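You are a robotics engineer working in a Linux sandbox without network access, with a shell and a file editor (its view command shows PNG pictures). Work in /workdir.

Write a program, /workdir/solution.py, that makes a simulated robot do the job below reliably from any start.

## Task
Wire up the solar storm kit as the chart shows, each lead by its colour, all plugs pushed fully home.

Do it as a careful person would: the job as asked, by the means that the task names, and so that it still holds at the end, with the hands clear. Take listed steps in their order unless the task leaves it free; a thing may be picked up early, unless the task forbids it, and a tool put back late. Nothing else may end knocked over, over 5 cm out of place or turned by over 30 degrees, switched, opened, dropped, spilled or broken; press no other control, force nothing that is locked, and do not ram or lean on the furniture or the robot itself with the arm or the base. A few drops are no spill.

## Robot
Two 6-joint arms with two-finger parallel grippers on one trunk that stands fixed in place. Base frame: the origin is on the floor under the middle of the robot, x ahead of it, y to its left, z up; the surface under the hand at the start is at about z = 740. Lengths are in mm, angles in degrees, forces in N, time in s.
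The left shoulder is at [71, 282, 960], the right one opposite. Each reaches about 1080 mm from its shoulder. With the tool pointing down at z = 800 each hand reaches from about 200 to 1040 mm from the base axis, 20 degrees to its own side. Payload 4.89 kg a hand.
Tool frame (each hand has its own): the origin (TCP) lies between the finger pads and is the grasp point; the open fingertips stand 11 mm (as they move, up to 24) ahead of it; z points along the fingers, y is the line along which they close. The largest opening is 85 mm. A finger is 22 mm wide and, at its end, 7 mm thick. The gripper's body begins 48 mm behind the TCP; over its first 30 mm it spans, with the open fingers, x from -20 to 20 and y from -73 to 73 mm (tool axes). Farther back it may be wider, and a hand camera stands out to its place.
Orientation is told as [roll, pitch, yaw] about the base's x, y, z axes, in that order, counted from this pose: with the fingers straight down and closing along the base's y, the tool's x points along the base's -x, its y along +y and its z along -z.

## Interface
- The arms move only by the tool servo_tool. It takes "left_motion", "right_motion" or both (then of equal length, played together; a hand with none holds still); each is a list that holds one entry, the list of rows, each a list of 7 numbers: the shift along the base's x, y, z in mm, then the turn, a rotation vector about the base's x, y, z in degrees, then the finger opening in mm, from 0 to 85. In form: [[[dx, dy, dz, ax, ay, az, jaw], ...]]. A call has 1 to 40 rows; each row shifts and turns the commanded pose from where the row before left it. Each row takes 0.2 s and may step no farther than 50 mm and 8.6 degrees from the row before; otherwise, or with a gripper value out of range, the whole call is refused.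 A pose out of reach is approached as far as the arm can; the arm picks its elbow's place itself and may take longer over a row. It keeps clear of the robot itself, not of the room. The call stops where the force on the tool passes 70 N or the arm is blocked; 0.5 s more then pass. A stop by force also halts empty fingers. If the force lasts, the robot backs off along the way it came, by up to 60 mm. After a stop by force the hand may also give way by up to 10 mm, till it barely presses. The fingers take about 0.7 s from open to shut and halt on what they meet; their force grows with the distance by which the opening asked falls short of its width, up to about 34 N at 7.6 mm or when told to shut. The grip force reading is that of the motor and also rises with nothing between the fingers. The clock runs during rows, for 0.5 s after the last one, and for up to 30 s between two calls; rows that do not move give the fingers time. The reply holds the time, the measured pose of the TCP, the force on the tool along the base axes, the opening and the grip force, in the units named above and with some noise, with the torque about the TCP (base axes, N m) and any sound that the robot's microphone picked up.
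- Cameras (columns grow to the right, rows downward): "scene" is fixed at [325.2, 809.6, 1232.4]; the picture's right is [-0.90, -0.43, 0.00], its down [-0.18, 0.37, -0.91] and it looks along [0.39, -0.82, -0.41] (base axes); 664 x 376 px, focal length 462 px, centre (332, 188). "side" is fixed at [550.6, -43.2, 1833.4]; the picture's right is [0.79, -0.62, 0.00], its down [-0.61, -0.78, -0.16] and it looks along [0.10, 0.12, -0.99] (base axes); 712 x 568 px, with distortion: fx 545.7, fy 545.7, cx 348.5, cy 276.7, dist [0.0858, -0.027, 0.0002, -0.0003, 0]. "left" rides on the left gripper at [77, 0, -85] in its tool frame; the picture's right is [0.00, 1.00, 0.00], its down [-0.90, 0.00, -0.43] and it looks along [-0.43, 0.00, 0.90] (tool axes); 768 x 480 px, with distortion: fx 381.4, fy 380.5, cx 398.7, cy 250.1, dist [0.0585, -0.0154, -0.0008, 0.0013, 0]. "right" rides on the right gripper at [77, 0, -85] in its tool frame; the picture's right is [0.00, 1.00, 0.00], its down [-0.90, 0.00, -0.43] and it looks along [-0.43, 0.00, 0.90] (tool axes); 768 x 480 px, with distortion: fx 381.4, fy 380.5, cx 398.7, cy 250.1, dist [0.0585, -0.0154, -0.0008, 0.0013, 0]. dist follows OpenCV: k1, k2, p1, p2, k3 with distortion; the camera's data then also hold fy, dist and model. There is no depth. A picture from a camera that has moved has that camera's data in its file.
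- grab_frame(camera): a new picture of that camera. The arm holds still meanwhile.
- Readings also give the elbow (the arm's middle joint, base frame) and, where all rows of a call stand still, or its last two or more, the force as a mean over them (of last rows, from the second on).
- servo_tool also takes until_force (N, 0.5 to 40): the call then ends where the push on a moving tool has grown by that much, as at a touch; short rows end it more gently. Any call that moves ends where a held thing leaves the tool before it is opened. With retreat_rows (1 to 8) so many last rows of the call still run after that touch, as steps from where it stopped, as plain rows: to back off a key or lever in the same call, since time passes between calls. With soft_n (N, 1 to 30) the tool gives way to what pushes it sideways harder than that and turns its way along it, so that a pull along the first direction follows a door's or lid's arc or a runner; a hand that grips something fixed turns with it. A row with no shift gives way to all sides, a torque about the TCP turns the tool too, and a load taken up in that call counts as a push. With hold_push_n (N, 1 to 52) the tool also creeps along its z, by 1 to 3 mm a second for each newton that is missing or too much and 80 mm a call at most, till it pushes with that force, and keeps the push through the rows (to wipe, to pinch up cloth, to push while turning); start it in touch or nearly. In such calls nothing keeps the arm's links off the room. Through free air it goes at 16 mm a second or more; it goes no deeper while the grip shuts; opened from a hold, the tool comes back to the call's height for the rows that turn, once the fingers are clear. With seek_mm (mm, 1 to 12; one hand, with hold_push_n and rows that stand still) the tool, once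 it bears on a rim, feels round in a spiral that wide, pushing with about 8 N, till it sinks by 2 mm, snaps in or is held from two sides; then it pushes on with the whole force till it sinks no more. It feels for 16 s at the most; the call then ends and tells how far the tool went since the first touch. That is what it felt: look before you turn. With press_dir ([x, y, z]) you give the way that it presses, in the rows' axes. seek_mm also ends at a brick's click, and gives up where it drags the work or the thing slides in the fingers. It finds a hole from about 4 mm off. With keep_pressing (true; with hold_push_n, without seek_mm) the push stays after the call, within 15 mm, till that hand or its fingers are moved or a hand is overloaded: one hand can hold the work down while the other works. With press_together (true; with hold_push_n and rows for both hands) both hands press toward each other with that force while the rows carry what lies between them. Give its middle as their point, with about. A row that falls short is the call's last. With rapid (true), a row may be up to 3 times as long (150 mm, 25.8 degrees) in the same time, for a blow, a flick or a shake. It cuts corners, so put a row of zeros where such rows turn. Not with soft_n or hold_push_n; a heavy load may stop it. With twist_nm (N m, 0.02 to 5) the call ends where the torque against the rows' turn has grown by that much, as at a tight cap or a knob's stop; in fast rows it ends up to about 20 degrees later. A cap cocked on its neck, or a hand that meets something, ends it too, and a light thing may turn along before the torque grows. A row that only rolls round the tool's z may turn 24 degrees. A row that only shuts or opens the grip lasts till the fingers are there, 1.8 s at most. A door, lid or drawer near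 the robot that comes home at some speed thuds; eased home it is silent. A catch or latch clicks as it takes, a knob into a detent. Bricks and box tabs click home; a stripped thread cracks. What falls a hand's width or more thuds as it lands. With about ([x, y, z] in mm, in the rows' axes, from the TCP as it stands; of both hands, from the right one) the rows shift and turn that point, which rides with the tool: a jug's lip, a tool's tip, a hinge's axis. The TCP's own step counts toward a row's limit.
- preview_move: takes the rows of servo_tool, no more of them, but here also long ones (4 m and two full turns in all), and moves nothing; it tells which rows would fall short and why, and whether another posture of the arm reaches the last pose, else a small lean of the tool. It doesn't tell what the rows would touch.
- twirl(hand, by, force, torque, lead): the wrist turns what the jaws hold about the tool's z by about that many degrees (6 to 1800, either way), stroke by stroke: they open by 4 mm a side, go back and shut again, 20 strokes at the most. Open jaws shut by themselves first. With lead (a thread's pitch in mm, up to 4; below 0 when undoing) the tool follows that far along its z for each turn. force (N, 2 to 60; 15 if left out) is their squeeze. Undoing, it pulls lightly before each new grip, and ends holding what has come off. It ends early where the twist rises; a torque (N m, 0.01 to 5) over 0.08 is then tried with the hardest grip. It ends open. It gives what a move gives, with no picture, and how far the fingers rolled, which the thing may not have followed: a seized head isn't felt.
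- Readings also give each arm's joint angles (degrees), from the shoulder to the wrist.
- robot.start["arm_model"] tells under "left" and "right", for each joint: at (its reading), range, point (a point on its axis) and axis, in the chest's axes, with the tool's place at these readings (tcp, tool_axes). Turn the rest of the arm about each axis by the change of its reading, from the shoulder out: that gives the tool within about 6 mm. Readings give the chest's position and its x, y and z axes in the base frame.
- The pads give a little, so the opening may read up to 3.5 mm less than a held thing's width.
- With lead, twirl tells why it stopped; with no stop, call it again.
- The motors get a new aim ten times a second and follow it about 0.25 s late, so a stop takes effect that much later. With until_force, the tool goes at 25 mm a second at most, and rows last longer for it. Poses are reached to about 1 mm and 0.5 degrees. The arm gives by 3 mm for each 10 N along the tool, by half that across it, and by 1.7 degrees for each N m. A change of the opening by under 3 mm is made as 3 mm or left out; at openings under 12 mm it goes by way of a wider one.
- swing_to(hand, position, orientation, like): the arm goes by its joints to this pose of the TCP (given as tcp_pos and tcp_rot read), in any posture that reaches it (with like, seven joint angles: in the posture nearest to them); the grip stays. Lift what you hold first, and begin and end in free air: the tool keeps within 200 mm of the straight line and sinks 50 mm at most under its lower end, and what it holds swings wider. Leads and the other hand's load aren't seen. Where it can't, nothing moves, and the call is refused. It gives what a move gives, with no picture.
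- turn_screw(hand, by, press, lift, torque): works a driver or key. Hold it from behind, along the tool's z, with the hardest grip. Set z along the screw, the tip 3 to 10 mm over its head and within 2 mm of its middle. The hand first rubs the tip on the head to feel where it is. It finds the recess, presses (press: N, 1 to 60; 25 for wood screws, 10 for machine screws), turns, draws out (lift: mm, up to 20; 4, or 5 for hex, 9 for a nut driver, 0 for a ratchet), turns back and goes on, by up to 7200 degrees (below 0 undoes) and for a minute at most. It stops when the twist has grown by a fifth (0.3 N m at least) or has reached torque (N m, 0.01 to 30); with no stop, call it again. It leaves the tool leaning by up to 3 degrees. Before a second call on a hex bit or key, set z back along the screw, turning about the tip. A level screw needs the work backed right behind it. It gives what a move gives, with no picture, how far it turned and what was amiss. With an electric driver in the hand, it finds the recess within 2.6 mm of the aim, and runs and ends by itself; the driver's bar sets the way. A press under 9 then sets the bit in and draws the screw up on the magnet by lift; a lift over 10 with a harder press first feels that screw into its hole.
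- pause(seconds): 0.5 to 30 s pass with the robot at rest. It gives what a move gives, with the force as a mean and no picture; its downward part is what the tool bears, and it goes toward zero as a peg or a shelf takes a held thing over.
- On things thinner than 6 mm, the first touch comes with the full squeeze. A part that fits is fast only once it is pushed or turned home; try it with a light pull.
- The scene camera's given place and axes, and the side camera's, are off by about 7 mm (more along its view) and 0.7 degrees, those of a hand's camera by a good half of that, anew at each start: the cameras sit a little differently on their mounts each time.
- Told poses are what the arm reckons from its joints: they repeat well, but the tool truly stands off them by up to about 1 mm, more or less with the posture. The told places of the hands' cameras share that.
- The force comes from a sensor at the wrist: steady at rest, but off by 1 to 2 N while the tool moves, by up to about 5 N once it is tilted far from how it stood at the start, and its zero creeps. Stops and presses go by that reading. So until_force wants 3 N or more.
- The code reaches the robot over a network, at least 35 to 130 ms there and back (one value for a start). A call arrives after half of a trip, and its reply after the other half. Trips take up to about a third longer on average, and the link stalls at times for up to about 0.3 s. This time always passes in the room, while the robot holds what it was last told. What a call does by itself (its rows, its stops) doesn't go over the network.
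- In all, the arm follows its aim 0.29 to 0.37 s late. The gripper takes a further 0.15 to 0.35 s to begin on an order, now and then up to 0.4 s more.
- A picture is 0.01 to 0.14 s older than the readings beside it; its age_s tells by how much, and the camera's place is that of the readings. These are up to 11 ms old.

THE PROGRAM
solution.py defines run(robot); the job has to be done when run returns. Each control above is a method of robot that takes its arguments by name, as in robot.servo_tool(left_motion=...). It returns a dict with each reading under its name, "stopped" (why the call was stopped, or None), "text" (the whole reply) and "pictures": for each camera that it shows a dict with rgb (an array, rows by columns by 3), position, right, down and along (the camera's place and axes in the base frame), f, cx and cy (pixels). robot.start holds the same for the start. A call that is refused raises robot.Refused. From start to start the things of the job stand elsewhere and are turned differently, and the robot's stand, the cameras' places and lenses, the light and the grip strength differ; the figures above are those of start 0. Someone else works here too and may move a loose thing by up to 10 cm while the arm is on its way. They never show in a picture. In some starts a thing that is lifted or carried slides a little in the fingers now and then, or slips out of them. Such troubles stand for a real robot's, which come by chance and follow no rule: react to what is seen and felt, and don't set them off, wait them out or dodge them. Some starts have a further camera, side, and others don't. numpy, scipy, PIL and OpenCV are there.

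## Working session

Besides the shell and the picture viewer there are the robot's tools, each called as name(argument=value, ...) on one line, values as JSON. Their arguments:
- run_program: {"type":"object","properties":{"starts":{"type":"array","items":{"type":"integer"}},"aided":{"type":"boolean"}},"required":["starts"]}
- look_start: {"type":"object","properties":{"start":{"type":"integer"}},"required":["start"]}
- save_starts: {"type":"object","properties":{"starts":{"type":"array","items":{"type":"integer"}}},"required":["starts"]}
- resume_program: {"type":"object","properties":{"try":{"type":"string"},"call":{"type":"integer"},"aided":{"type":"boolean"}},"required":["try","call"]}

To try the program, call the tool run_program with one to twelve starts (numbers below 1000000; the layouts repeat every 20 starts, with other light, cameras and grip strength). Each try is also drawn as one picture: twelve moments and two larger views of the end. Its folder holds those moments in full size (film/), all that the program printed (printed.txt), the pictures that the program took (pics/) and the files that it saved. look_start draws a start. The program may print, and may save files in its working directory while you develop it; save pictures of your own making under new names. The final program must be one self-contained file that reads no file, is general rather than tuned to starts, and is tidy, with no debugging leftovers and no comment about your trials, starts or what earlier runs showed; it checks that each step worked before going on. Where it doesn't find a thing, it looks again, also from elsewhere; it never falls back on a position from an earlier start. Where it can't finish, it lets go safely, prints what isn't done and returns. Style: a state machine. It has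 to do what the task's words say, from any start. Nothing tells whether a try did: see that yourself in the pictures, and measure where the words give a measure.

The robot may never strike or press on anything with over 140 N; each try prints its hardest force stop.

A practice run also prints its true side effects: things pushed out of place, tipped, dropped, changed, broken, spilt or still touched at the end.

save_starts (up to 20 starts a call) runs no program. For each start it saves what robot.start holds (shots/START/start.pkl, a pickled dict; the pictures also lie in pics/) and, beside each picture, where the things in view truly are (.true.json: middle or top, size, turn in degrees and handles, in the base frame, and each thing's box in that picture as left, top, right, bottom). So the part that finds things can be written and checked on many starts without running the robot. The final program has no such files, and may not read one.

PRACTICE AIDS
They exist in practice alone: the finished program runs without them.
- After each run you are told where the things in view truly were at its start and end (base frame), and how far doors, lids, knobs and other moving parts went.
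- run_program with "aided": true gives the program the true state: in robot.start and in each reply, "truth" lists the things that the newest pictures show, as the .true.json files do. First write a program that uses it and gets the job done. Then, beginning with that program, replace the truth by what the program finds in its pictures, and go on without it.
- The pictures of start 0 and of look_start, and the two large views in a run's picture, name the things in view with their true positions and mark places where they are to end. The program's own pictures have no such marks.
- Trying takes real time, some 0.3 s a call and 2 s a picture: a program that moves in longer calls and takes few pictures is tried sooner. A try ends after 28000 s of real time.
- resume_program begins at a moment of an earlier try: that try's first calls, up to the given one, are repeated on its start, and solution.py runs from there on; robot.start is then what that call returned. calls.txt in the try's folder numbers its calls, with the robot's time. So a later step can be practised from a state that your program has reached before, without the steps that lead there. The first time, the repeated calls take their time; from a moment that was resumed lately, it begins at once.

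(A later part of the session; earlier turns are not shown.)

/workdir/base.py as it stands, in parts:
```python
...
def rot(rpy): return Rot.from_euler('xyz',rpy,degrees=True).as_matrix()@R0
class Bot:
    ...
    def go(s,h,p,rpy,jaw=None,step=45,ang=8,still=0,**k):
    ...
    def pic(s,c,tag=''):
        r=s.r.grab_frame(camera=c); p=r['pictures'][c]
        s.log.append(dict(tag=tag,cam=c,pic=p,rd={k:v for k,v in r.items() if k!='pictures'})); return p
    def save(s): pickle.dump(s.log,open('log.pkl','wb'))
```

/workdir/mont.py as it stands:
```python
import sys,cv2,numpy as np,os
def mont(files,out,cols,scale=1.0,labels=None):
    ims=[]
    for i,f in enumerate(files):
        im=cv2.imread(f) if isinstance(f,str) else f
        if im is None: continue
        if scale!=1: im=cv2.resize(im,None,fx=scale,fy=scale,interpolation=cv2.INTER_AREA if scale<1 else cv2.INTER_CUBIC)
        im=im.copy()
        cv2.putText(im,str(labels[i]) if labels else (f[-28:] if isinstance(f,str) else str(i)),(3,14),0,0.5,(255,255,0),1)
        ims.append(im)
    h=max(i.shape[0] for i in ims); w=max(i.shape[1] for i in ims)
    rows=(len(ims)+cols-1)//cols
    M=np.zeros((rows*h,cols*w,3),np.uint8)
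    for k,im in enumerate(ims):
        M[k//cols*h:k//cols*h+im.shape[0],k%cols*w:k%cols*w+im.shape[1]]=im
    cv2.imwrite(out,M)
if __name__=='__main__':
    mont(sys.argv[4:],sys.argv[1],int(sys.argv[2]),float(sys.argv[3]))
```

run_program(starts=[0], aided=true)

```text
start 0: the program ran to its end; ended at 31 s after 26 calls; force stops 0; side effects: none; picture: runs/003_start0/film.png
truly, at the start (base frame, mm): red lead middle [515.0, 213.0, 741.0]; red plug middle [581.0, 324.0, 747.0], turned -53.0 degrees; red plug middle [635.0, 231.0, 747.0], turned -55.0 degrees; yellow lead middle [585.0, 140.0, 744.0]; yellow plug middle [709.0, 163.0, 746.0], turned -105.0 degrees; yellow plug middle [682.0, 62.0, 746.0], turned -105.0 degrees; white lead middle [593.0, 80.0, 744.0]; white plug middle [715.0, 102.0, 746.0], turned -104.0 degrees; white plug middle [690.0, 1.0, 746.0], turned -104.0 degrees; green lead middle [588.0, -117.0, 743.0]; green plug middle [708.0, -84.0, 746.0], turned -99.0 degrees; green plug middle [692.0, -186.0, 746.0], turned -99.0 degrees; blue lead middle [638.0, -275.0, 743.0]; blue plug middle [761.0, -260.0, 746.0], turned -107.0 degrees; blue plug middle [730.0, -359.0, 746.0], turned -107.0 degrees
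truly, at the end (base frame, mm): red lead middle [515.0, 213.0, 741.0]; red plug middle [581.0, 324.0, 747.0], turned -53.0 degrees; red plug middle [635.0, 231.0, 747.0], turned -55.0 degrees; yellow lead middle [585.0, 140.0, 744.0]; yellow plug middle [709.0, 163.0, 746.0], turned -105.0 degrees; yellow plug middle [682.0, 62.0, 746.0], turned -105.0 degrees; white lead middle [593.0, 80.0, 744.0]; white plug middle [715.0, 102.0, 746.0], turned -104.0 degrees; white plug middle [690.0, 1.0, 746.0], turned -104.0 degrees; green lead middle [588.0, -117.0, 743.0]; green plug middle [708.0, -84.0, 746.0], turned -99.0 degrees; green plug middle [692.0, -186.0, 746.0], turned -99.0 degrees; blue lead middle [667.0, -212.0, 754.0]; blue plug middle [796.0, -131.0, 786.0], turned -90.0 degrees; blue plug middle [732.0, -357.0, 746.0], turned -128.0 degrees
ck: 25.6
left_tcp_pos: [514.0, 323.4, 1109.3]
left_tcp_rot: [0.0, 0.1, 0.1]
left_contact_force: [-0.9, -0.1, -0.4]
left_mean force: [-0.99, -0.09, -0.19]
left_moment: [0.01, -0.12, 0.0]
left_opening: 85.1
left_grip_force: 0.0
left_joint angles: [-4.8, -6.2, 0.0, 100.7, 94.4, 90.0, -4.7]
left_elbow: [14.8, 408.9, 1382.9]
right_tcp_pos: [789.3, -130.2, 808.2]
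right_tcp_rot: [-0.4, -12.8, 0.1]
right_contact_force: [-2.5, -1.7, 1.7]
right_mean force: [-10.1, -2.25, -0.4]
right_moment: [0.05, -0.14, 0.01]
right_opening: 12.9
right_grip_force: 33.5
right_joint angles: [12.8, 46.5, 0.0, 79.4, 138.4, 93.2, 12.4]
right_elbow: [359.0, -345.1, 1252.1]
right joints allow a turn about the tool's z of: [160.0, -180.0]
the right tool went since the first touch: [7.2, -0.2, 0.8]
chest position: [-0.2, -0.0, 959.9]
chest axes: [[1.0, 0.0, 0.0001], [0.0, 1.0, 0.0], [-0.0001, 0.0, 1.0]]
heard: snap
stopped in row 5 (right hand): it sank and bears again, or is held from two sides; the commanded pose is now the measured one
    r[581.0, 324.0, 747.0]37/90 r[635.0, 231.0, 747.0]35/88 y[709.0, 163.0, 746.0]-15/90 y[682.0, 62.0, 746.0]-15/90 w[715.0, 102.0, 746.0]-14/90 w[690.0, 1.0, 746.0]-14/90 g[708.0, -84.0, 746.0]-9/90 g[692.0, -186.0, 746.0]-9/90 b[796.0, -131.0, 786.0]0/87 b[732.0, -357.0, 746.0]-38/90
right go [ 789.3 -130.2  808.2] -> [789.9, -129.9, 806.9] [0.0, -15.0, 0.0] F [-0.6, -0.1, -0.4] op 29.9 None []
    r[581.0, 324.0, 747.0]37/90 r[635.0, 231.0, 747.0]35/88 y[709.0, 163.0, 746.0]-15/90 y[682.0, 62.0, 746.0]-15/90 w[715.0, 102.0, 746.0]-14/90 w[690.0, 1.0, 746.0]-14/90 g[708.0, -84.0, 746.0]-9/90 g[692.0, -186.0, 746.0]-9/90 b[796.0, -131.0, 786.0]0/88 b[732.0, -357.0, 746.0]-38/90
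right go [ 769.9 -129.9  866.9] -> [770.0, -129.6, 866.2] [0.0, -15.1, 0.0] F [-0.3, 0.0, -0.7] op 29.9 None []
    r[581.0, 324.0, 747.0]37/90 r[635.0, 231.0, 747.0]35/88 y[709.0, 163.0, 746.0]-15/90 y[682.0, 62.0, 746.0]-15/90 w[715.0, 102.0, 746.0]-14/90 w[690.0, 1.0, 746.0]-14/90 g[708.0, -84.0, 746.0]-9/90 g[692.0, -186.0, 746.0]-9/90 b[796.0, -131.0, 786.0]0/88 b[732.0, -357.0, 746.0]-38/90
right go [ 700 -250  950] -> [700.3, -250.1, 950.8] [0.2, -0.1, 0.1] F [0.3, 0.2, -0.1] op 85.1 None []
    r[581.0, 324.0, 747.0]37/90 r[635.0, 231.0, 747.0]35/88 y[709.0, 163.0, 746.0]-15/90 y[682.0, 62.0, 746.0]-15/90 w[715.0, 102.0, 746.0]-14/90 w[690.0, 1.0, 746.0]-14/90 g[708.0, -84.0, 746.0]-9/90 g[692.0, -186.0, 746.0]-9/90 b[796.0, -131.0, 786.0]0/88 b[732.0, -357.0, 746.0]-38/90
```

```bash
cd /workdir; d=$(ls -d runs/* | tail -1); grep -v "^left\|^chest\|elbow\|joint" $d/printed.txt | cut -c1-330; cd $d;  python3 ../../mont.py ../../v/a.png 3 0.8 $(ls pics/*.png | grep -v 000_)
```

```text
right go [ 700 -350  900] -> [699.8, -350.5, 899.3] [0.1, -15.1, 0.2] F [-0.7, -0.2, -0.3] op 30.4 None []
right go [ 754.4 -258.   814.9] -> [754.1, -258.2, 815.4] [-0.2, -14.8, -17.1] F [-0.1, -0.4, -0.4] op 30.4 None []
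right go [ 754.4 -258.   770.9] -> [754.8, -257.9, 770.9] [0.1, -15.1, -17.2] F [-0.3, -0.8, -0.2] op 30.4 None []
right go [ 754.4 -258.   758.9] -> [754.5, -257.7, 766.4] [0.1, -15.1, -17.1] F [-0.4, -0.5, 0.5] op 30.4 stopped in row 6 (right hand): the force on the tool changed by as much as was asked; the commanded pose now lies on the row's line, as far along as the tool got []
touch [0.1152973  0.27750065 1.5474093 ]
right go [ 754.5 -257.7  768.9] -> [754.2, -257.9, 768.5] [0.1, -15.1, -17.2] F [-0.2, -0.6, -0.9] op 30.4 None []
right go [ 754.2 -257.9  768.5] -> [754.3, -257.8, 768.5] [-0.2, -14.7, -16.6] F [-0.5, -0.5, -0.1] op 12.9 None []
33.6
right go [ 754.2 -257.9  808.5] -> [754.2, -257.9, 808.7] [0.1, -15.1, -17.1] F [-0.3, -0.2, -0.8] op 12.9 None []
    r[581.0, 324.0, 747.0]37/90 r[635.0, 231.0, 747.0]35/88 y[709.0, 163.0, 746.0]-15/90 y[682.0, 62.0, 746.0]-15/90 w[715.0, 102.0, 746.0]-14/90 w[690.0, 1.0, 746.0]-14/90 g[708.0, -84.0, 746.0]-9/90 g[692.0, -186.0, 746.0]-9/90 b[761.0, -260.0, 787.0]-17/90 b[730.0, -359.0, 746.0]-17/90
right go [ 756.1 -130.   808.5] -> [756.0, -130.7, 808.4] [0.1, -14.8, 0.1] F [-0.2, -0.8, -0.3] op 12.9 None []
    r[581.0, 324.0, 747.0]37/90 r[635.0, 231.0, 747.0]35/88 y[709.0, 163.0, 746.0]-15/90 y[682.0, 62.0, 746.0]-15/90 w[715.0, 102.0, 746.0]-14/90 w[690.0, 1.0, 746.0]-14/90 g[708.0, -84.0, 746.0]-9/90 g[692.0, -186.0, 746.0]-9/90 b[763.0, -131.0, 787.0]0/90 b[732.0, -357.0, 746.0]-33/90
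right go [ 770.1 -130.   808.5] -> [770.4, -129.3, 808.8] [-0.4, -15.0, 0.2] F [-0.6, -0.3, -0.4] op 12.9 None []
    r[581.0, 324.0, 747.0]37/90 r[635.0, 231.0, 747.0]35/88 y[709.0, 163.0, 746.0]-15/90 y[682.0, 62.0, 746.0]-15/90 w[715.0, 102.0, 746.0]-14/90 w[690.0, 1.0, 746.0]-14/90 g[708.0, -84.0, 746.0]-9/90 g[692.0, -186.0, 746.0]-9/90 b[778.0, -130.0, 787.0]0/90 b[732.0, -357.0, 746.0]-36/90
right go [ 789.1 -130.   808.5] -> [780.5, -130.3, 807.3] [-0.4, -14.9, -0.3] F [0.8, -1.4, -2.4] op 12.9 stopped in row 13 (right hand): the force on the tool changed by as much as was asked; the commanded pose now lies on the row's line, as far along as the tool got []
clock: 21.6
right_tcp_pos: [780.5, -130.3, 807.3]
right_tcp_rot: [-0.4, -14.9, -0.3]
right_contact_force: [0.8, -1.4, -2.4]
right_moment: [0.01, 0.02, -0.01]
right_opening: 12.9
right_grip_force: 33.4
stopped in row 13 (right hand): the force on the tool changed by as much as was asked; the commanded pose now lies on the row's line, as far along as the tool got
    r[581.0, 324.0, 747.0]37/90 r[635.0, 231.0, 747.0]35/88 y[709.0, 163.0, 746.0]-15/90 y[682.0, 62.0, 746.0]-15/90 w[715.0, 102.0, 746.0]-14/90 w[690.0, 1.0, 746.0]-14/90 g[708.0, -84.0, 746.0]-9/90 g[692.0, -186.0, 746.0]-9/90 b[788.0, -131.0, 785.0]0/89 b[732.0, -357.0, 746.0]-38/90
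clock: 25.6
right_tcp_pos: [789.3, -130.2, 808.2]
right_tcp_rot: [-0.4, -12.8, 0.1]
right_contact_force: [-2.5, -1.7, 1.7]
right_mean force: [-10.1, -2.25, -0.4]
right_moment: [0.05, -0.14, 0.01]
right_opening: 12.9
right_grip_force: 33.5
the right tool went since the first touch: [7.2, -0.2, 0.8]
heard: snap
stopped in row 5 (right hand): it sank and bears again, or is held from two sides; the commanded pose is now the measured one
    r[581.0, 324.0, 747.0]37/90 r[635.0, 231.0, 747.0]35/88 y[709.0, 163.0, 746.0]-15/90 y[682.0, 62.0, 746.0]-15/90 w[715.0, 102.0, 746.0]-14/90 w[690.0, 1.0, 746.0]-14/90 g[708.0, -84.0, 746.0]-9/90 g[692.0, -186.0, 746.0]-9/90 b[796.0, -131.0, 786.0]0/87 b[732.0, -357.0, 746.0]-38/90
right go [ 789.3 -130.2  808.2] -> [789.9, -129.9, 806.9] [0.0, -15.0, 0.0] F [-0.6, -0.1, -0.4] op 29.9 None []
    r[581.0, 324.0, 747.0]37/90 r[635.0, 231.0, 747.0]35/88 y[709.0, 163.0, 746.0]-15/90 y[682.0, 62.0, 746.0]-15/90 w[715.0, 102.0, 746.0]-14/90 w[690.0, 1.0, 746.0]-14/90 g[708.0, -84.0, 746.0]-9/90 g[692.0, -186.0, 746.0]-9/90 b[796.0, -131.0, 786.0]0/88 b[732.0, -357.0, 746.0]-38/90
right go [ 769.9 -129.9  866.9] -> [770.0, -129.6, 866.2] [0.0, -15.1, 0.0] F [-0.3, 0.0, -0.7] op 29.9 None []
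    r[581.0, 324.0, 747.0]37/90 r[635.0, 231.0, 747.0]35/88 y[709.0, 163.0, 746.0]-15/90 y[682.0, 62.0, 746.0]-15/90 w[715.0, 102.0, 746.0]-14/90 w[690.0, 1.0, 746.0]-14/90 g[708.0, -84.0, 746.0]-9/90 g[692.0, -186.0, 746.0]-9/90 b[796.0, -131.0, 786.0]0/88 b[732.0, -357.0, 746.0]-38/90
right go [ 700 -250  950] -> [700.3, -250.1, 950.8] [0.2, -0.1, 0.1] F [0.3, 0.2, -0.1] op 85.1 None []
    r[581.0, 324.0, 747.0]37/90 r[635.0, 231.0, 747.0]35/88 y[709.0, 163.0, 746.0]-15/90 y[682.0, 62.0, 746.0]-15/90 w[715.0, 102.0, 746.0]-14/90 w[690.0, 1.0, 746.0]-14/90 g[708.0, -84.0, 746.0]-9/90 g[692.0, -186.0, 746.0]-9/90 b[796.0, -131.0, 786.0]0/88 b[732.0, -357.0, 746.0]-38/90
```

View /workdir/v/a.png

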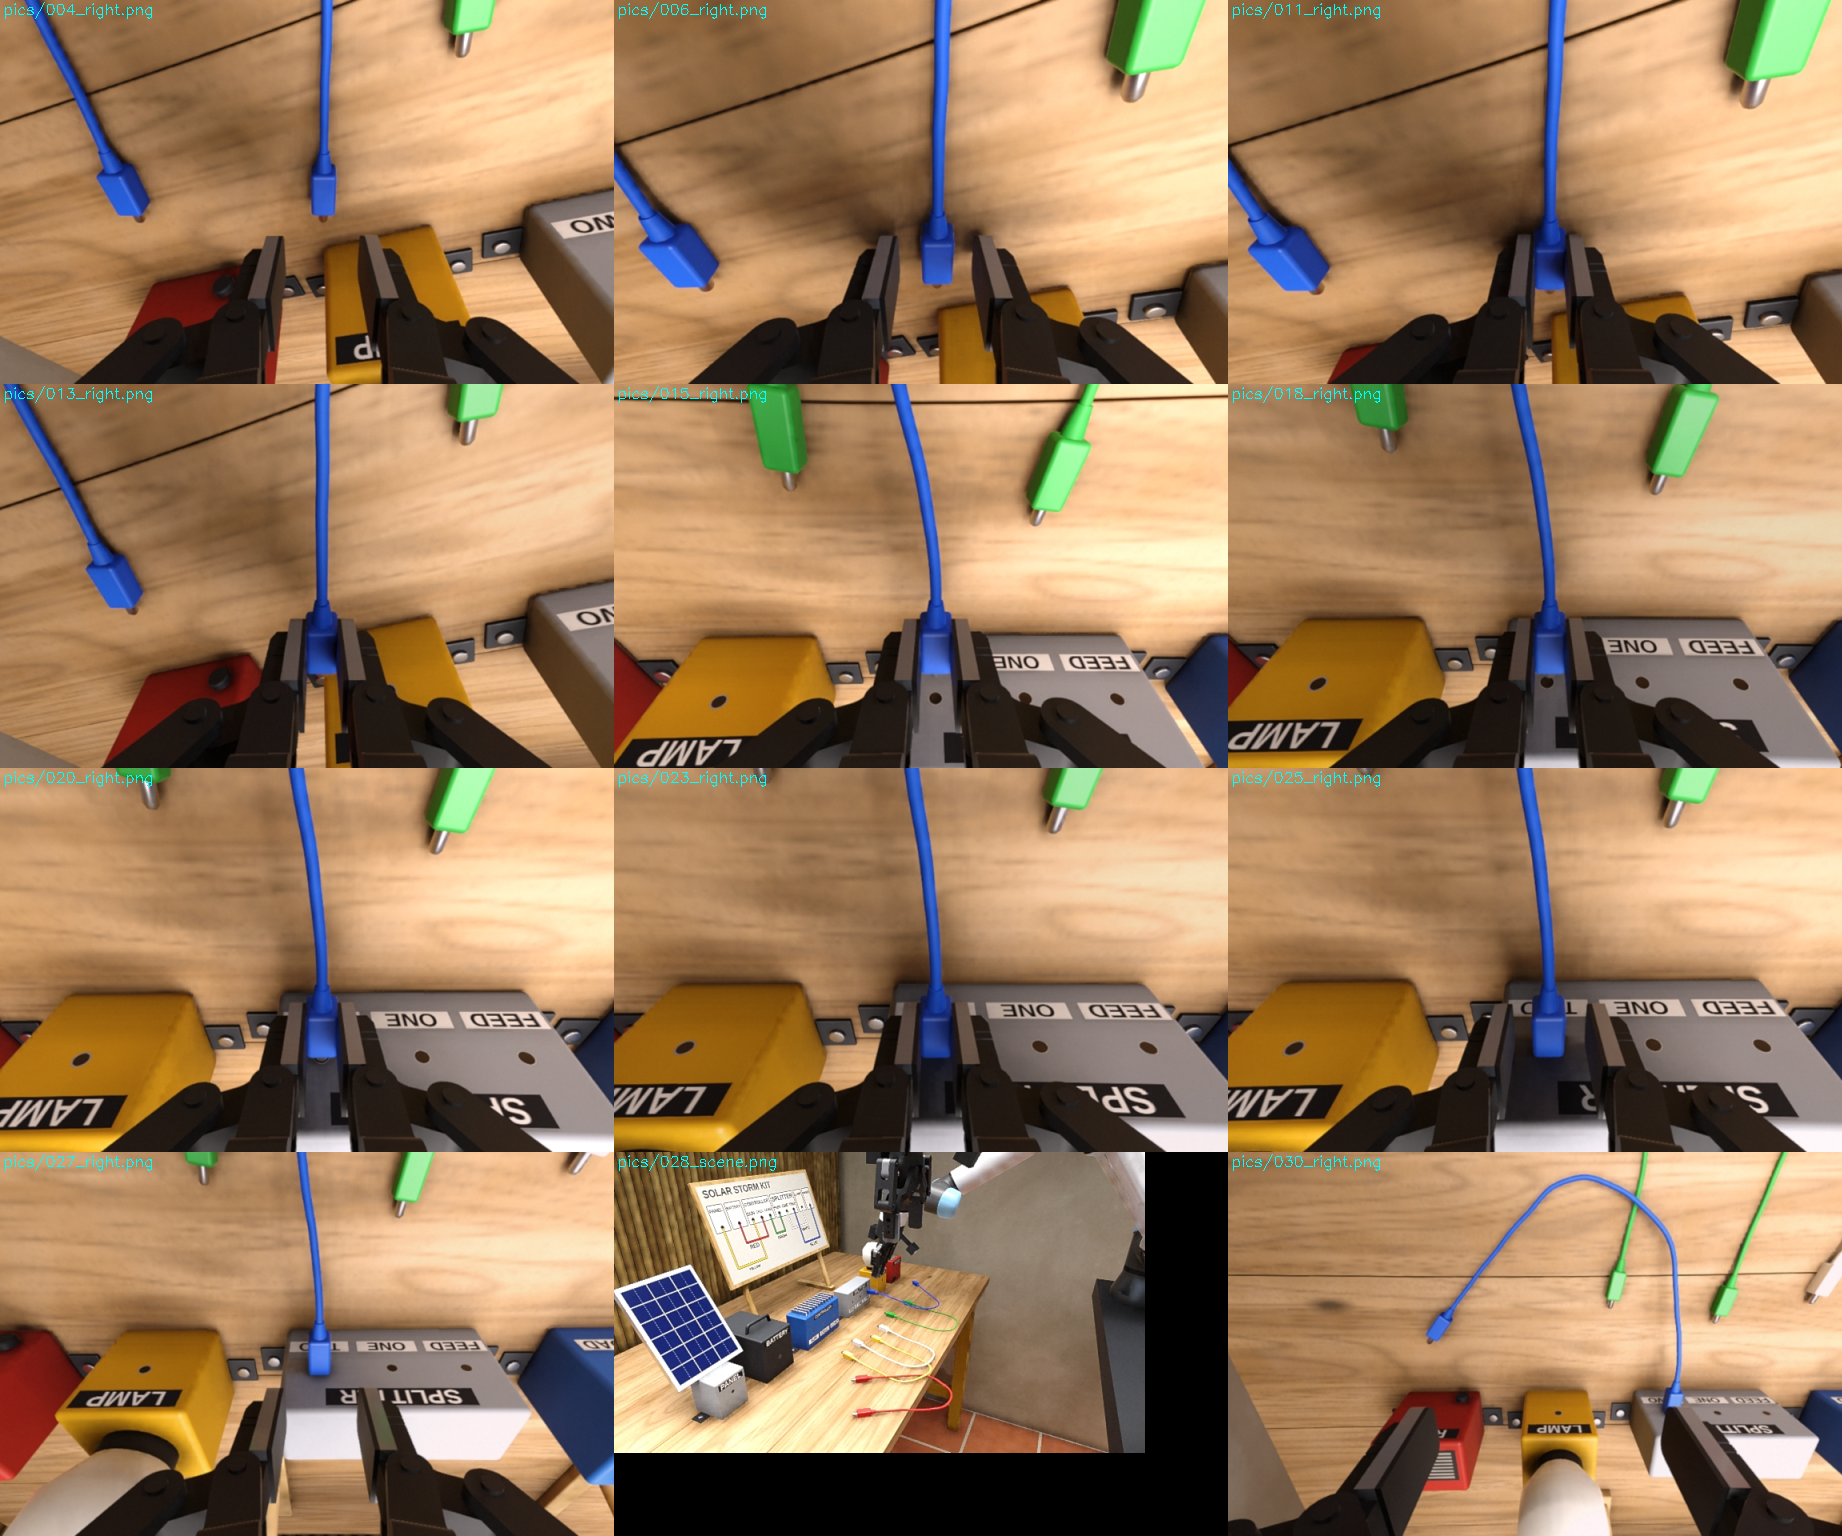

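```bash
cd /workdir; cat base.py > solution.py; cat >> solution.py <<'E'
def run(robot):
    b=Bot(robot)
    import builtins
    global print
    print=lambda *a:None
    b.go('right',[620,-220,1000],[0,-25,0]); b.go('left',[620,240,1000],[0,-25,0]); b.pic('right','row'); b.pic('left','row')
    b.go('right',[660,-200,1050],[0,15,0]); b.go('left',[660,240,1050],[0,15,0]); b.pic('right','top'); b.pic('left','top')
    b.go('left',[680,120,1080],[0,-55,0]); b.pic('left','chart')
    b.save()
E
```

```text
(no output)
```

run_program(starts=[1,4,7,13,15,16], aided=true)

```text
start 1: the program ran to its end; ended at 10 s after 10 calls; force stops 0; side effects: none; picture: runs/004_start1/film.png
truly, at the start (base frame, mm): red lead middle [638.0, 278.0, 744.0]; red plug middle [736.0, 355.0, 746.0], turned -78.0 degrees; red plug middle [761.0, 253.0, 746.0], turned -78.0 degrees; yellow lead middle [615.0, 263.0, 743.0]; yellow plug middle [737.0, 285.0, 746.0], turned -100.0 degrees; yellow plug middle [715.0, 190.0, 746.0], turned -103.0 degrees; white lead middle [673.0, 114.0, 743.0]; white plug middle [791.0, 154.0, 746.0], turned -96.0 degrees; white plug middle [780.0, 51.0, 746.0], turned -96.0 degrees; green lead middle [660.0, -71.0, 744.0]; green plug middle [757.0, 9.0, 746.0], turned -76.0 degrees; green plug middle [782.0, -92.0, 746.0], turned -75.0 degrees; blue lead middle [574.0, -164.0, 742.0]; blue plug middle [698.0, -149.0, 747.0], turned -111.0 degrees; blue plug middle [668.0, -246.0, 746.0], turned -108.0 degrees
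truly, at the end (base frame, mm): red lead middle [638.0, 278.0, 744.0]; red plug middle [736.0, 355.0, 746.0], turned -78.0 degrees; red plug middle [761.0, 253.0, 746.0], turned -78.0 degrees; yellow lead middle [615.0, 263.0, 743.0]; yellow plug middle [737.0, 285.0, 746.0], turned -100.0 degrees; yellow plug middle [715.0, 190.0, 746.0], turned -103.0 degrees; white lead middle [673.0, 114.0, 743.0]; white plug middle [791.0, 154.0, 746.0], turned -96.0 degrees; white plug middle [780.0, 51.0, 746.0], turned -96.0 degrees; green lead middle [660.0, -71.0, 744.0]; green plug middle [757.0, 9.0, 746.0], turned -76.0 degrees; green plug middle [782.0, -92.0, 746.0], turned -75.0 degrees; blue lead middle [574.0, -164.0, 742.0]; blue plug middle [698.0, -149.0, 747.0], turned -111.0 degrees; blue plug middle [668.0, -246.0, 746.0], turned -108.0 degrees

start 4: the program ran to its end; ended at 10 s after 10 calls; force stops 0; side effects: none; picture: runs/004_start4/film.png
truly, at the start (base frame, mm): red lead middle [431.0, 397.0, 743.0]; red plug middle [525.0, 478.0, 746.0], turned -74.0 degrees; red plug middle [554.0, 379.0, 746.0], turned -74.0 degrees; yellow lead middle [413.0, 216.0, 743.0]; yellow plug middle [536.0, 233.0, 746.0], turned -107.0 degrees; yellow plug middle [507.0, 133.0, 746.0], turned -107.0 degrees; white lead middle [481.0, 83.0, 745.0]; white plug middle [581.0, 145.0, 746.0], turned -79.0 degrees; white plug middle [601.0, 43.0, 746.0], turned -79.0 degrees; green lead middle [492.0, 26.0, 743.0]; green plug middle [599.0, 90.0, 746.0], turned -84.0 degrees; green plug middle [611.0, -14.0, 746.0], turned -84.0 degrees; blue lead middle [494.0, -103.0, 743.0]; blue plug middle [616.0, -130.0, 746.0], turned -127.0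 degrees; blue plug middle [553.0, -213.0, 746.0], turned -127.0 degrees
truly, at the end (base frame, mm): red lead middle [431.0, 397.0, 743.0]; red plug middle [525.0, 478.0, 746.0], turned -74.0 degrees; red plug middle [554.0, 379.0, 746.0], turned -74.0 degrees; yellow lead middle [413.0, 216.0, 743.0]; yellow plug middle [536.0, 233.0, 746.0], turned -107.0 degrees; yellow plug middle [507.0, 133.0, 746.0], turned -107.0 degrees; white lead middle [481.0, 83.0, 745.0]; white plug middle [581.0, 145.0, 746.0], turned -79.0 degrees; white plug middle [601.0, 43.0, 746.0], turned -79.0 degrees; green lead middle [492.0, 26.0, 743.0]; green plug middle [599.0, 90.0, 746.0], turned -84.0 degrees; green plug middle [611.0, -14.0, 746.0], turned -84.0 degrees; blue lead middle [494.0, -103.0, 743.0]; blue plug middle [616.0, -130.0, 746.0], turned -127.0 degrees; blue plug middle [553.0, -213.0, 746.0], turned -127.0 degrees

start 7: the program ran to its end; ended at 10 s after 10 calls; force stops 0; side effects: none; picture: runs/004_start7/film.png
truly, at the start (base frame, mm): red lead middle [610.0, 171.0, 744.0]; red plug middle [718.0, 230.0, 746.0], turned -87.0 degrees; red plug middle [728.0, 127.0, 746.0], turned -87.0 degrees; yellow lead middle [582.0, 140.0, 743.0]; yellow plug middle [703.0, 172.0, 746.0], turned -97.0 degrees; yellow plug middle [686.0, 72.0, 746.0], turned -99.0 degrees; white lead middle [633.0, -57.0, 743.0]; white plug middle [731.0, 22.0, 746.0], turned -77.0 degrees; white plug middle [754.0, -80.0, 746.0], turned -77.0 degrees; green lead middle [597.0, -132.0, 744.0]; green plug middle [721.0, -143.0, 747.0], turned -120.0 degrees; green plug middle [670.0, -233.0, 746.0], turned -120.0 degrees; blue lead middle [579.0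, -363.0, 743.0]; blue plug middle [697.0, -323.0, 746.0], turned -96.0 degrees; blue plug middle [686.0, -427.0, 746.0], turned -96.0 degrees
truly, at the end (base frame, mm): red lead middle [610.0, 171.0, 744.0]; red plug middle [718.0, 230.0, 746.0], turned -87.0 degrees; red plug middle [728.0, 127.0, 746.0], turned -87.0 degrees; yellow lead middle [582.0, 140.0, 743.0]; yellow plug middle [703.0, 172.0, 746.0], turned -97.0 degrees; yellow plug middle [686.0, 72.0, 746.0], turned -99.0 degrees; white lead middle [633.0, -57.0, 743.0]; white plug middle [731.0, 22.0, 746.0], turned -77.0 degrees; white plug middle [754.0, -80.0, 746.0], turned -77.0 degrees; green lead middle [597.0, -132.0, 744.0]; green plug middle [721.0, -143.0, 747.0], turned -120.0 degrees; green plug middle [670.0, -233.0, 746.0], turned -120.0 degrees; blue lead middle [579.0, -363.0, 743.0]; blue plug middle [697.0, -323.0, 746.0], turned -96.0 degrees; blue plug middle [686.0, -427.0, 746.0], turned -96.0 degrees

start 13: the program ran to its end; ended at 10 s after 10 calls; force stops 0; side effects: none; picture: runs/004_start13/film.png
truly, at the start (base frame, mm): red lead middle [559.0, 190.0, 743.0]; red plug middle [683.0, 176.0, 746.0], turned -121.0 degrees; red plug middle [629.0, 87.0, 746.0], turned -121.0 degrees; yellow lead middle [613.0, 4.0, 744.0]; yellow plug middle [739.0, 3.0, 746.0], turned -114.0 degrees; yellow plug middle [693.0, -93.0, 746.0], turned -116.0 degrees; white lead middle [611.0, -86.0, 743.0]; white plug middle [732.0, -43.0, 746.0], turned -95.0 degrees; white plug middle [717.0, -146.0, 746.0], turned -95.0 degrees; green lead middle [515.0, -267.0, 741.0]; green plug middle [613.0, -191.0, 746.0], turned -77.0 degrees; green plug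 middle [637.0, -292.0, 746.0], turned -77.0 degrees; blue lead middle [558.0, -496.0, 743.0]; blue plug middle [626.0, -391.0, 746.0], turned -58.0 degrees; blue plug middle [682.0, -479.0, 746.0], turned -58.0 degrees
truly, at the end (base frame, mm): red lead middle [559.0, 190.0, 743.0]; red plug middle [683.0, 176.0, 746.0], turned -121.0 degrees; red plug middle [629.0, 87.0, 746.0], turned -121.0 degrees; yellow lead middle [613.0, 4.0, 744.0]; yellow plug middle [739.0, 3.0, 746.0], turned -114.0 degrees; yellow plug middle [693.0, -93.0, 746.0], turned -116.0 degrees; white lead middle [611.0, -86.0, 743.0]; white plug middle [732.0, -43.0, 746.0], turned -95.0 degrees; white plug middle [717.0, -146.0, 746.0], turned -95.0 degrees; green lead middle [515.0, -267.0, 741.0]; green plug middle [613.0, -191.0, 746.0], turned -77.0 degrees; green plug middle [637.0, -292.0, 746.0], turned -77.0 degrees; blue lead middle [558.0, -496.0, 743.0]; blue plug middle [626.0, -391.0, 746.0], turned -58.0 degrees; blue plug middle [682.0, -479.0, 746.0], turned -58.0 degrees

start 15: the program ran to its end; ended at 10 s after 10 calls; force stops 0; side effects: none; picture: runs/004_start15/film.png
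truly, at the start (base frame, mm): red lead middle [576.0, 240.0, 741.0]; red plug middle [685.0, 300.0, 746.0], turned -86.0 degrees; red plug middle [693.0, 197.0, 746.0], turned -86.0 degrees; yellow lead middle [598.0, 12.0, 743.0]; yellow plug middle [698.0, 87.0, 747.0], turned -77.0 degrees; yellow plug middle [721.0, -15.0, 746.0], turned -78.0 degrees; white lead middle [710.0, 124.0, 743.0]; white plug middle [828.0, 164.0, 746.0], turned -96.0 degrees; white plug middle [818.0, 60.0, 746.0], turned -96.0 degrees; green lead middle [662.0, -135.0, 744.0]; green plug middle [779.0, -95.0, 746.0], turned -91.0 degrees; green plug middle [772.0, -192.0, 746.0], turned -96.0 degrees; blue lead middle [605.0, -237.0, 743.0]; blue plug middle [725.0, -263.0, 746.0], turned -128.0 degrees; blue plug middle [667.0, -347.0, 746.0], turned -127.0 degrees
truly, at the end (base frame, mm): red lead middle [576.0, 240.0, 741.0]; red plug middle [685.0, 300.0, 746.0], turned -86.0 degrees; red plug middle [693.0, 197.0, 746.0], turned -86.0 degrees; yellow lead middle [598.0, 12.0, 743.0]; yellow plug middle [698.0, 87.0, 747.0], turned -77.0 degrees; yellow plug middle [721.0, -15.0, 746.0], turned -78.0 degrees; white lead middle [710.0, 124.0, 743.0]; white plug middle [828.0, 164.0, 746.0], turned -96.0 degrees; white plug middle [818.0, 60.0, 746.0], turned -96.0 degrees; green lead middle [662.0, -135.0, 744.0]; green plug middle [779.0, -95.0, 746.0], turned -91.0 degrees; green plug middle [772.0, -192.0, 746.0], turned -96.0 degrees; blue lead middle [605.0, -237.0, 743.0]; blue plug middle [725.0, -263.0, 746.0], turned -128.0 degrees; blue plug middle [667.0, -347.0, 746.0], turned -127.0 degrees

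start 16: the program ran to its end; ended at 9 s after 10 calls; force stops 0; side effects: none; picture: runs/004_start16/film.png
truly, at the start (base frame, mm): red lead middle [647.0, 490.0, 743.0]; red plug middle [762.0, 539.0, 746.0], turned -92.0 degrees; red plug middle [759.0, 435.0, 746.0], turned -92.0 degrees; yellow lead middle [587.0, 112.0, 743.0]; yellow plug middle [684.0, 191.0, 746.0], turned -75.0 degrees; yellow plug middle [710.0, 90.0, 746.0], turned -75.0 degrees; white lead middle [609.0, 69.0, 748.0]; white plug middle [714.0, 133.0, 746.0], turned -84.0 degrees; white plug middle [724.0, 29.0, 747.0], turned -84.0 degrees; green lead middle [579.0, -84.0, 743.0]; green plug middle [658.0, 13.0, 746.0], turned -64.0 degrees; green plug middle [704.0, -80.0, 746.0], turned -64.0 degrees; blue lead middle [651.0, -258.0, 743.0]; blue plug middle [759.0, -197.0, 746.0], turned -85.0 degrees; blue plug middle [768.0, -300.0, 746.0], turned -85.0 degrees
truly, at the end (base frame, mm): red lead middle [647.0, 490.0, 743.0]; red plug middle [762.0, 539.0, 746.0], turned -92.0 degrees; red plug middle [759.0, 435.0, 746.0], turned -92.0 degrees; yellow lead middle [587.0, 112.0, 743.0]; yellow plug middle [684.0, 191.0, 746.0], turned -75.0 degrees; yellow plug middle [710.0, 90.0, 746.0], turned -75.0 degrees; white lead middle [609.0, 69.0, 748.0]; white plug middle [714.0, 133.0, 746.0], turned -84.0 degrees; white plug middle [724.0, 29.0, 747.0], turned -84.0 degrees; green lead middle [579.0, -84.0, 743.0]; green plug middle [658.0, 13.0, 746.0], turned -64.0 degrees; green plug middle [704.0, -80.0, 746.0], turned -64.0 degrees; blue lead middle [651.0, -258.0, 743.0]; blue plug middle [759.0, -197.0, 746.0], turned -85.0 degrees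; blue plug middle [768.0, -300.0, 746.0], turned -85.0 degrees
```

```bash
cd /workdir; ls runs
```

```text
002_start0
003_start0
004_start1
004_start13
004_start15
004_start16
004_start4
004_start7
```

```bash
cd /workdir; python3 -c "
import pickle,cv2
from mont import mont
ims=[]
for s in (1,4,7,13,15,16):
    L=pickle.load(open(f'runs/004_start{s}/log.pkl','rb'))
    ims+=[cv2.rotate(L[i]['pic']['rgb'][...,::-1].copy(),cv2.ROTATE_180) for i in (1,0,4)]
mont(ims,'v/a.png',3,0.75)"
```

```text
(no output)
```

View /workdir/v/a.png

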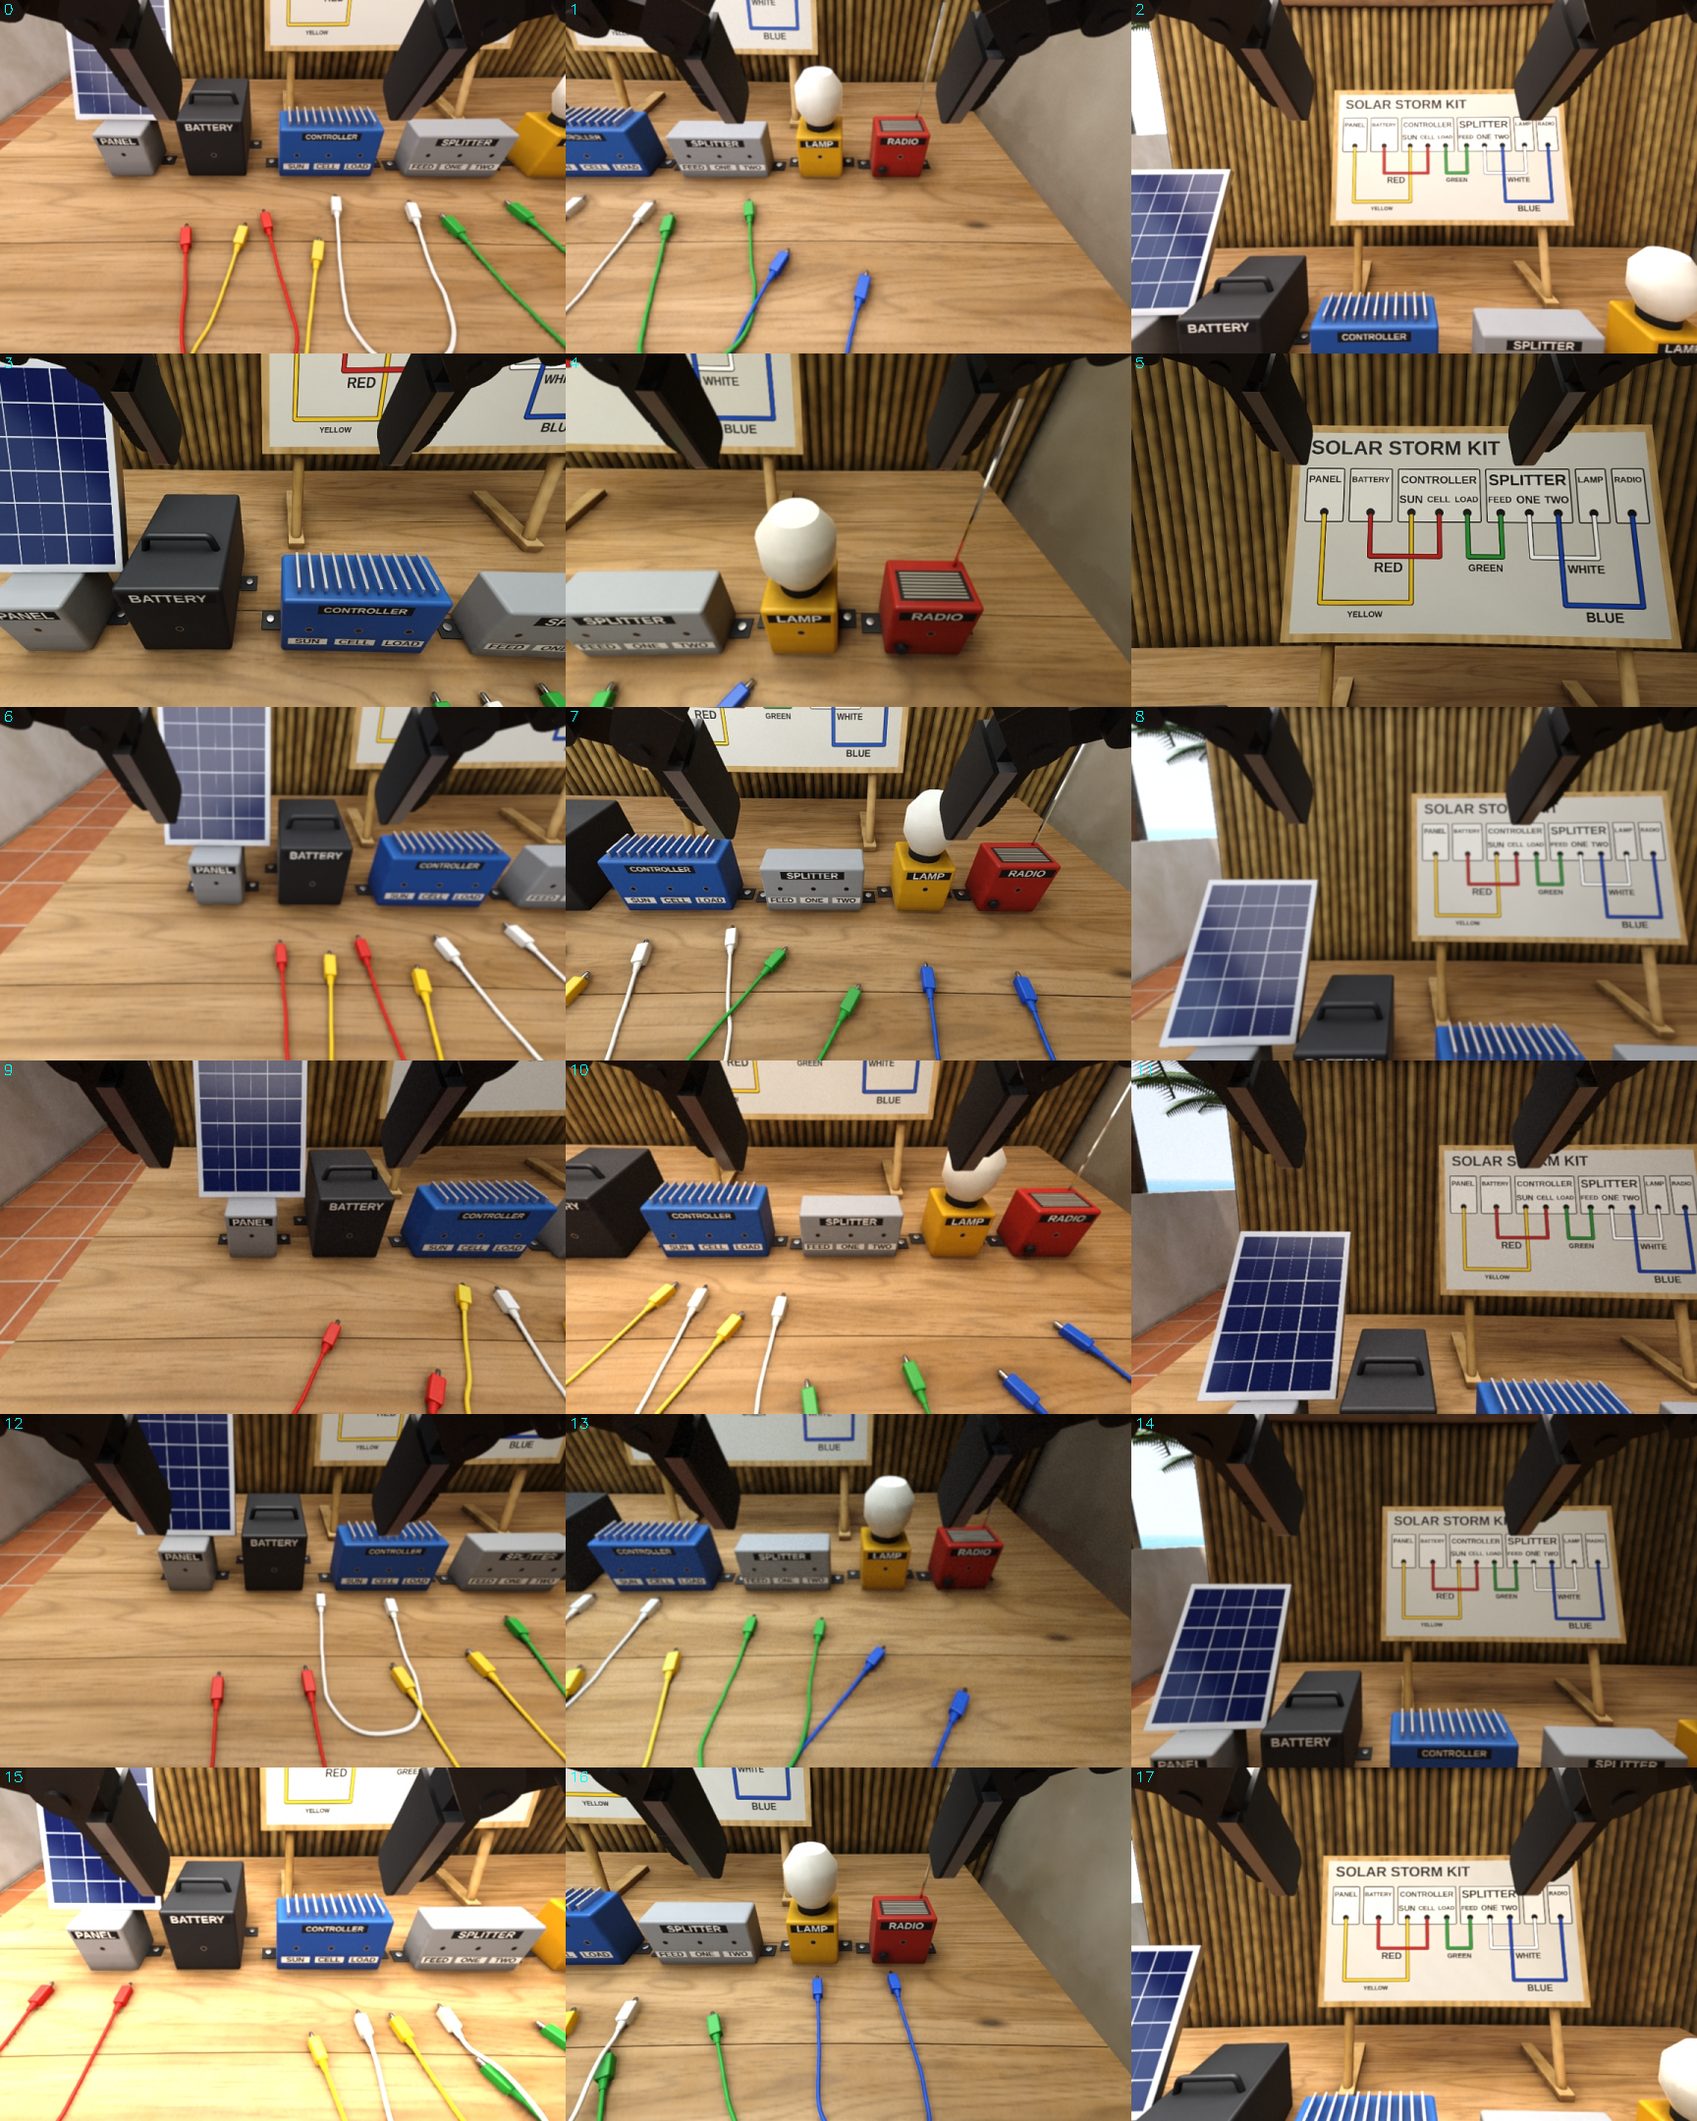

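```bash
cd /workdir; df -h . | tail -1; cat runs/003_start0/calls.txt | sed -n 9,16p; cat base.py > solution.py; cat >> solution.py <<'E'
import builtins,re
P=builtins.print
def run(robot):
    global print
    print=lambda *a:None
    b=Bot(robot); h='right'; b.jaw[h]=0
    def st(tag):
        l=b.last; t=[t for t in robot.grab_frame(camera=h)['truth'] if t['name']=='blue plug'] if 'T' in tag else []
        t=[(x['centre'],x['yaw']+90,x['tilt']) for x in t if x['centre'][2]>760]
        P(tag,l['clock'],l[h+'_tcp_pos'],l[h+'_tcp_rot'],l.get(h+'_mean force',l[h+'_contact_force']),re.findall('heard.*',l['text']),(l['stopped'] or '')[30:70],t)
    for dy,dz,dyaw,dp in [(0,0,0,0),(1,0,0,0),(2,0,0,0),(0,1.5,0,0),(0,-1.5,0,0),(0,0,8,0),(0,0,0,8),(0,0,0,-8),(0,0,15,0)]:
        P('--',dy,dz,dyaw,dp)
        Rd=Rot.from_euler('xyz',[0,dp,dyaw],degrees=True).as_matrix()
        R=Rd@rot([0,-15,0]); off=np.array([789.8-820,0,807.6-786.])
        tip=np.array([806,-130.2+dy,786+dz]); p=tip+Rd@off
        b.go(h,p,R,step=10,still=3); st('pre')
        if (dy,dz,dyaw,dp)==(0,0,0,0):
            for k in range(1,19):
                b.go(h,p+[k,0,0],R,still=3); st('step%d'%k+('T' if k%3==0 else ''))
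            for k in (16,15,14,13,12,11,10,8):
                b.go(h,p+[k,0,0],R,still=3); st('back%d'%k+('T' if k%2==0 else ''))
        else:
            b.go(h,p+[17,0,0],R,step=1,until_force=22,still=0); st('pushT')
        b.go(h,p-[2,0,0],R,step=2,still=2); st('outT')
E
```

```text
/dev/vda        252G  1.7G   80G   2% /
9 11.8 s grab_frame
10 13.3 s servo_tool
11 13.4 s grab_frame
12 16.4 s servo_tool
13 16.5 s grab_frame
14 18.2 s servo_tool
15 18.3 s grab_frame
16 21.6 s servo_tool
```

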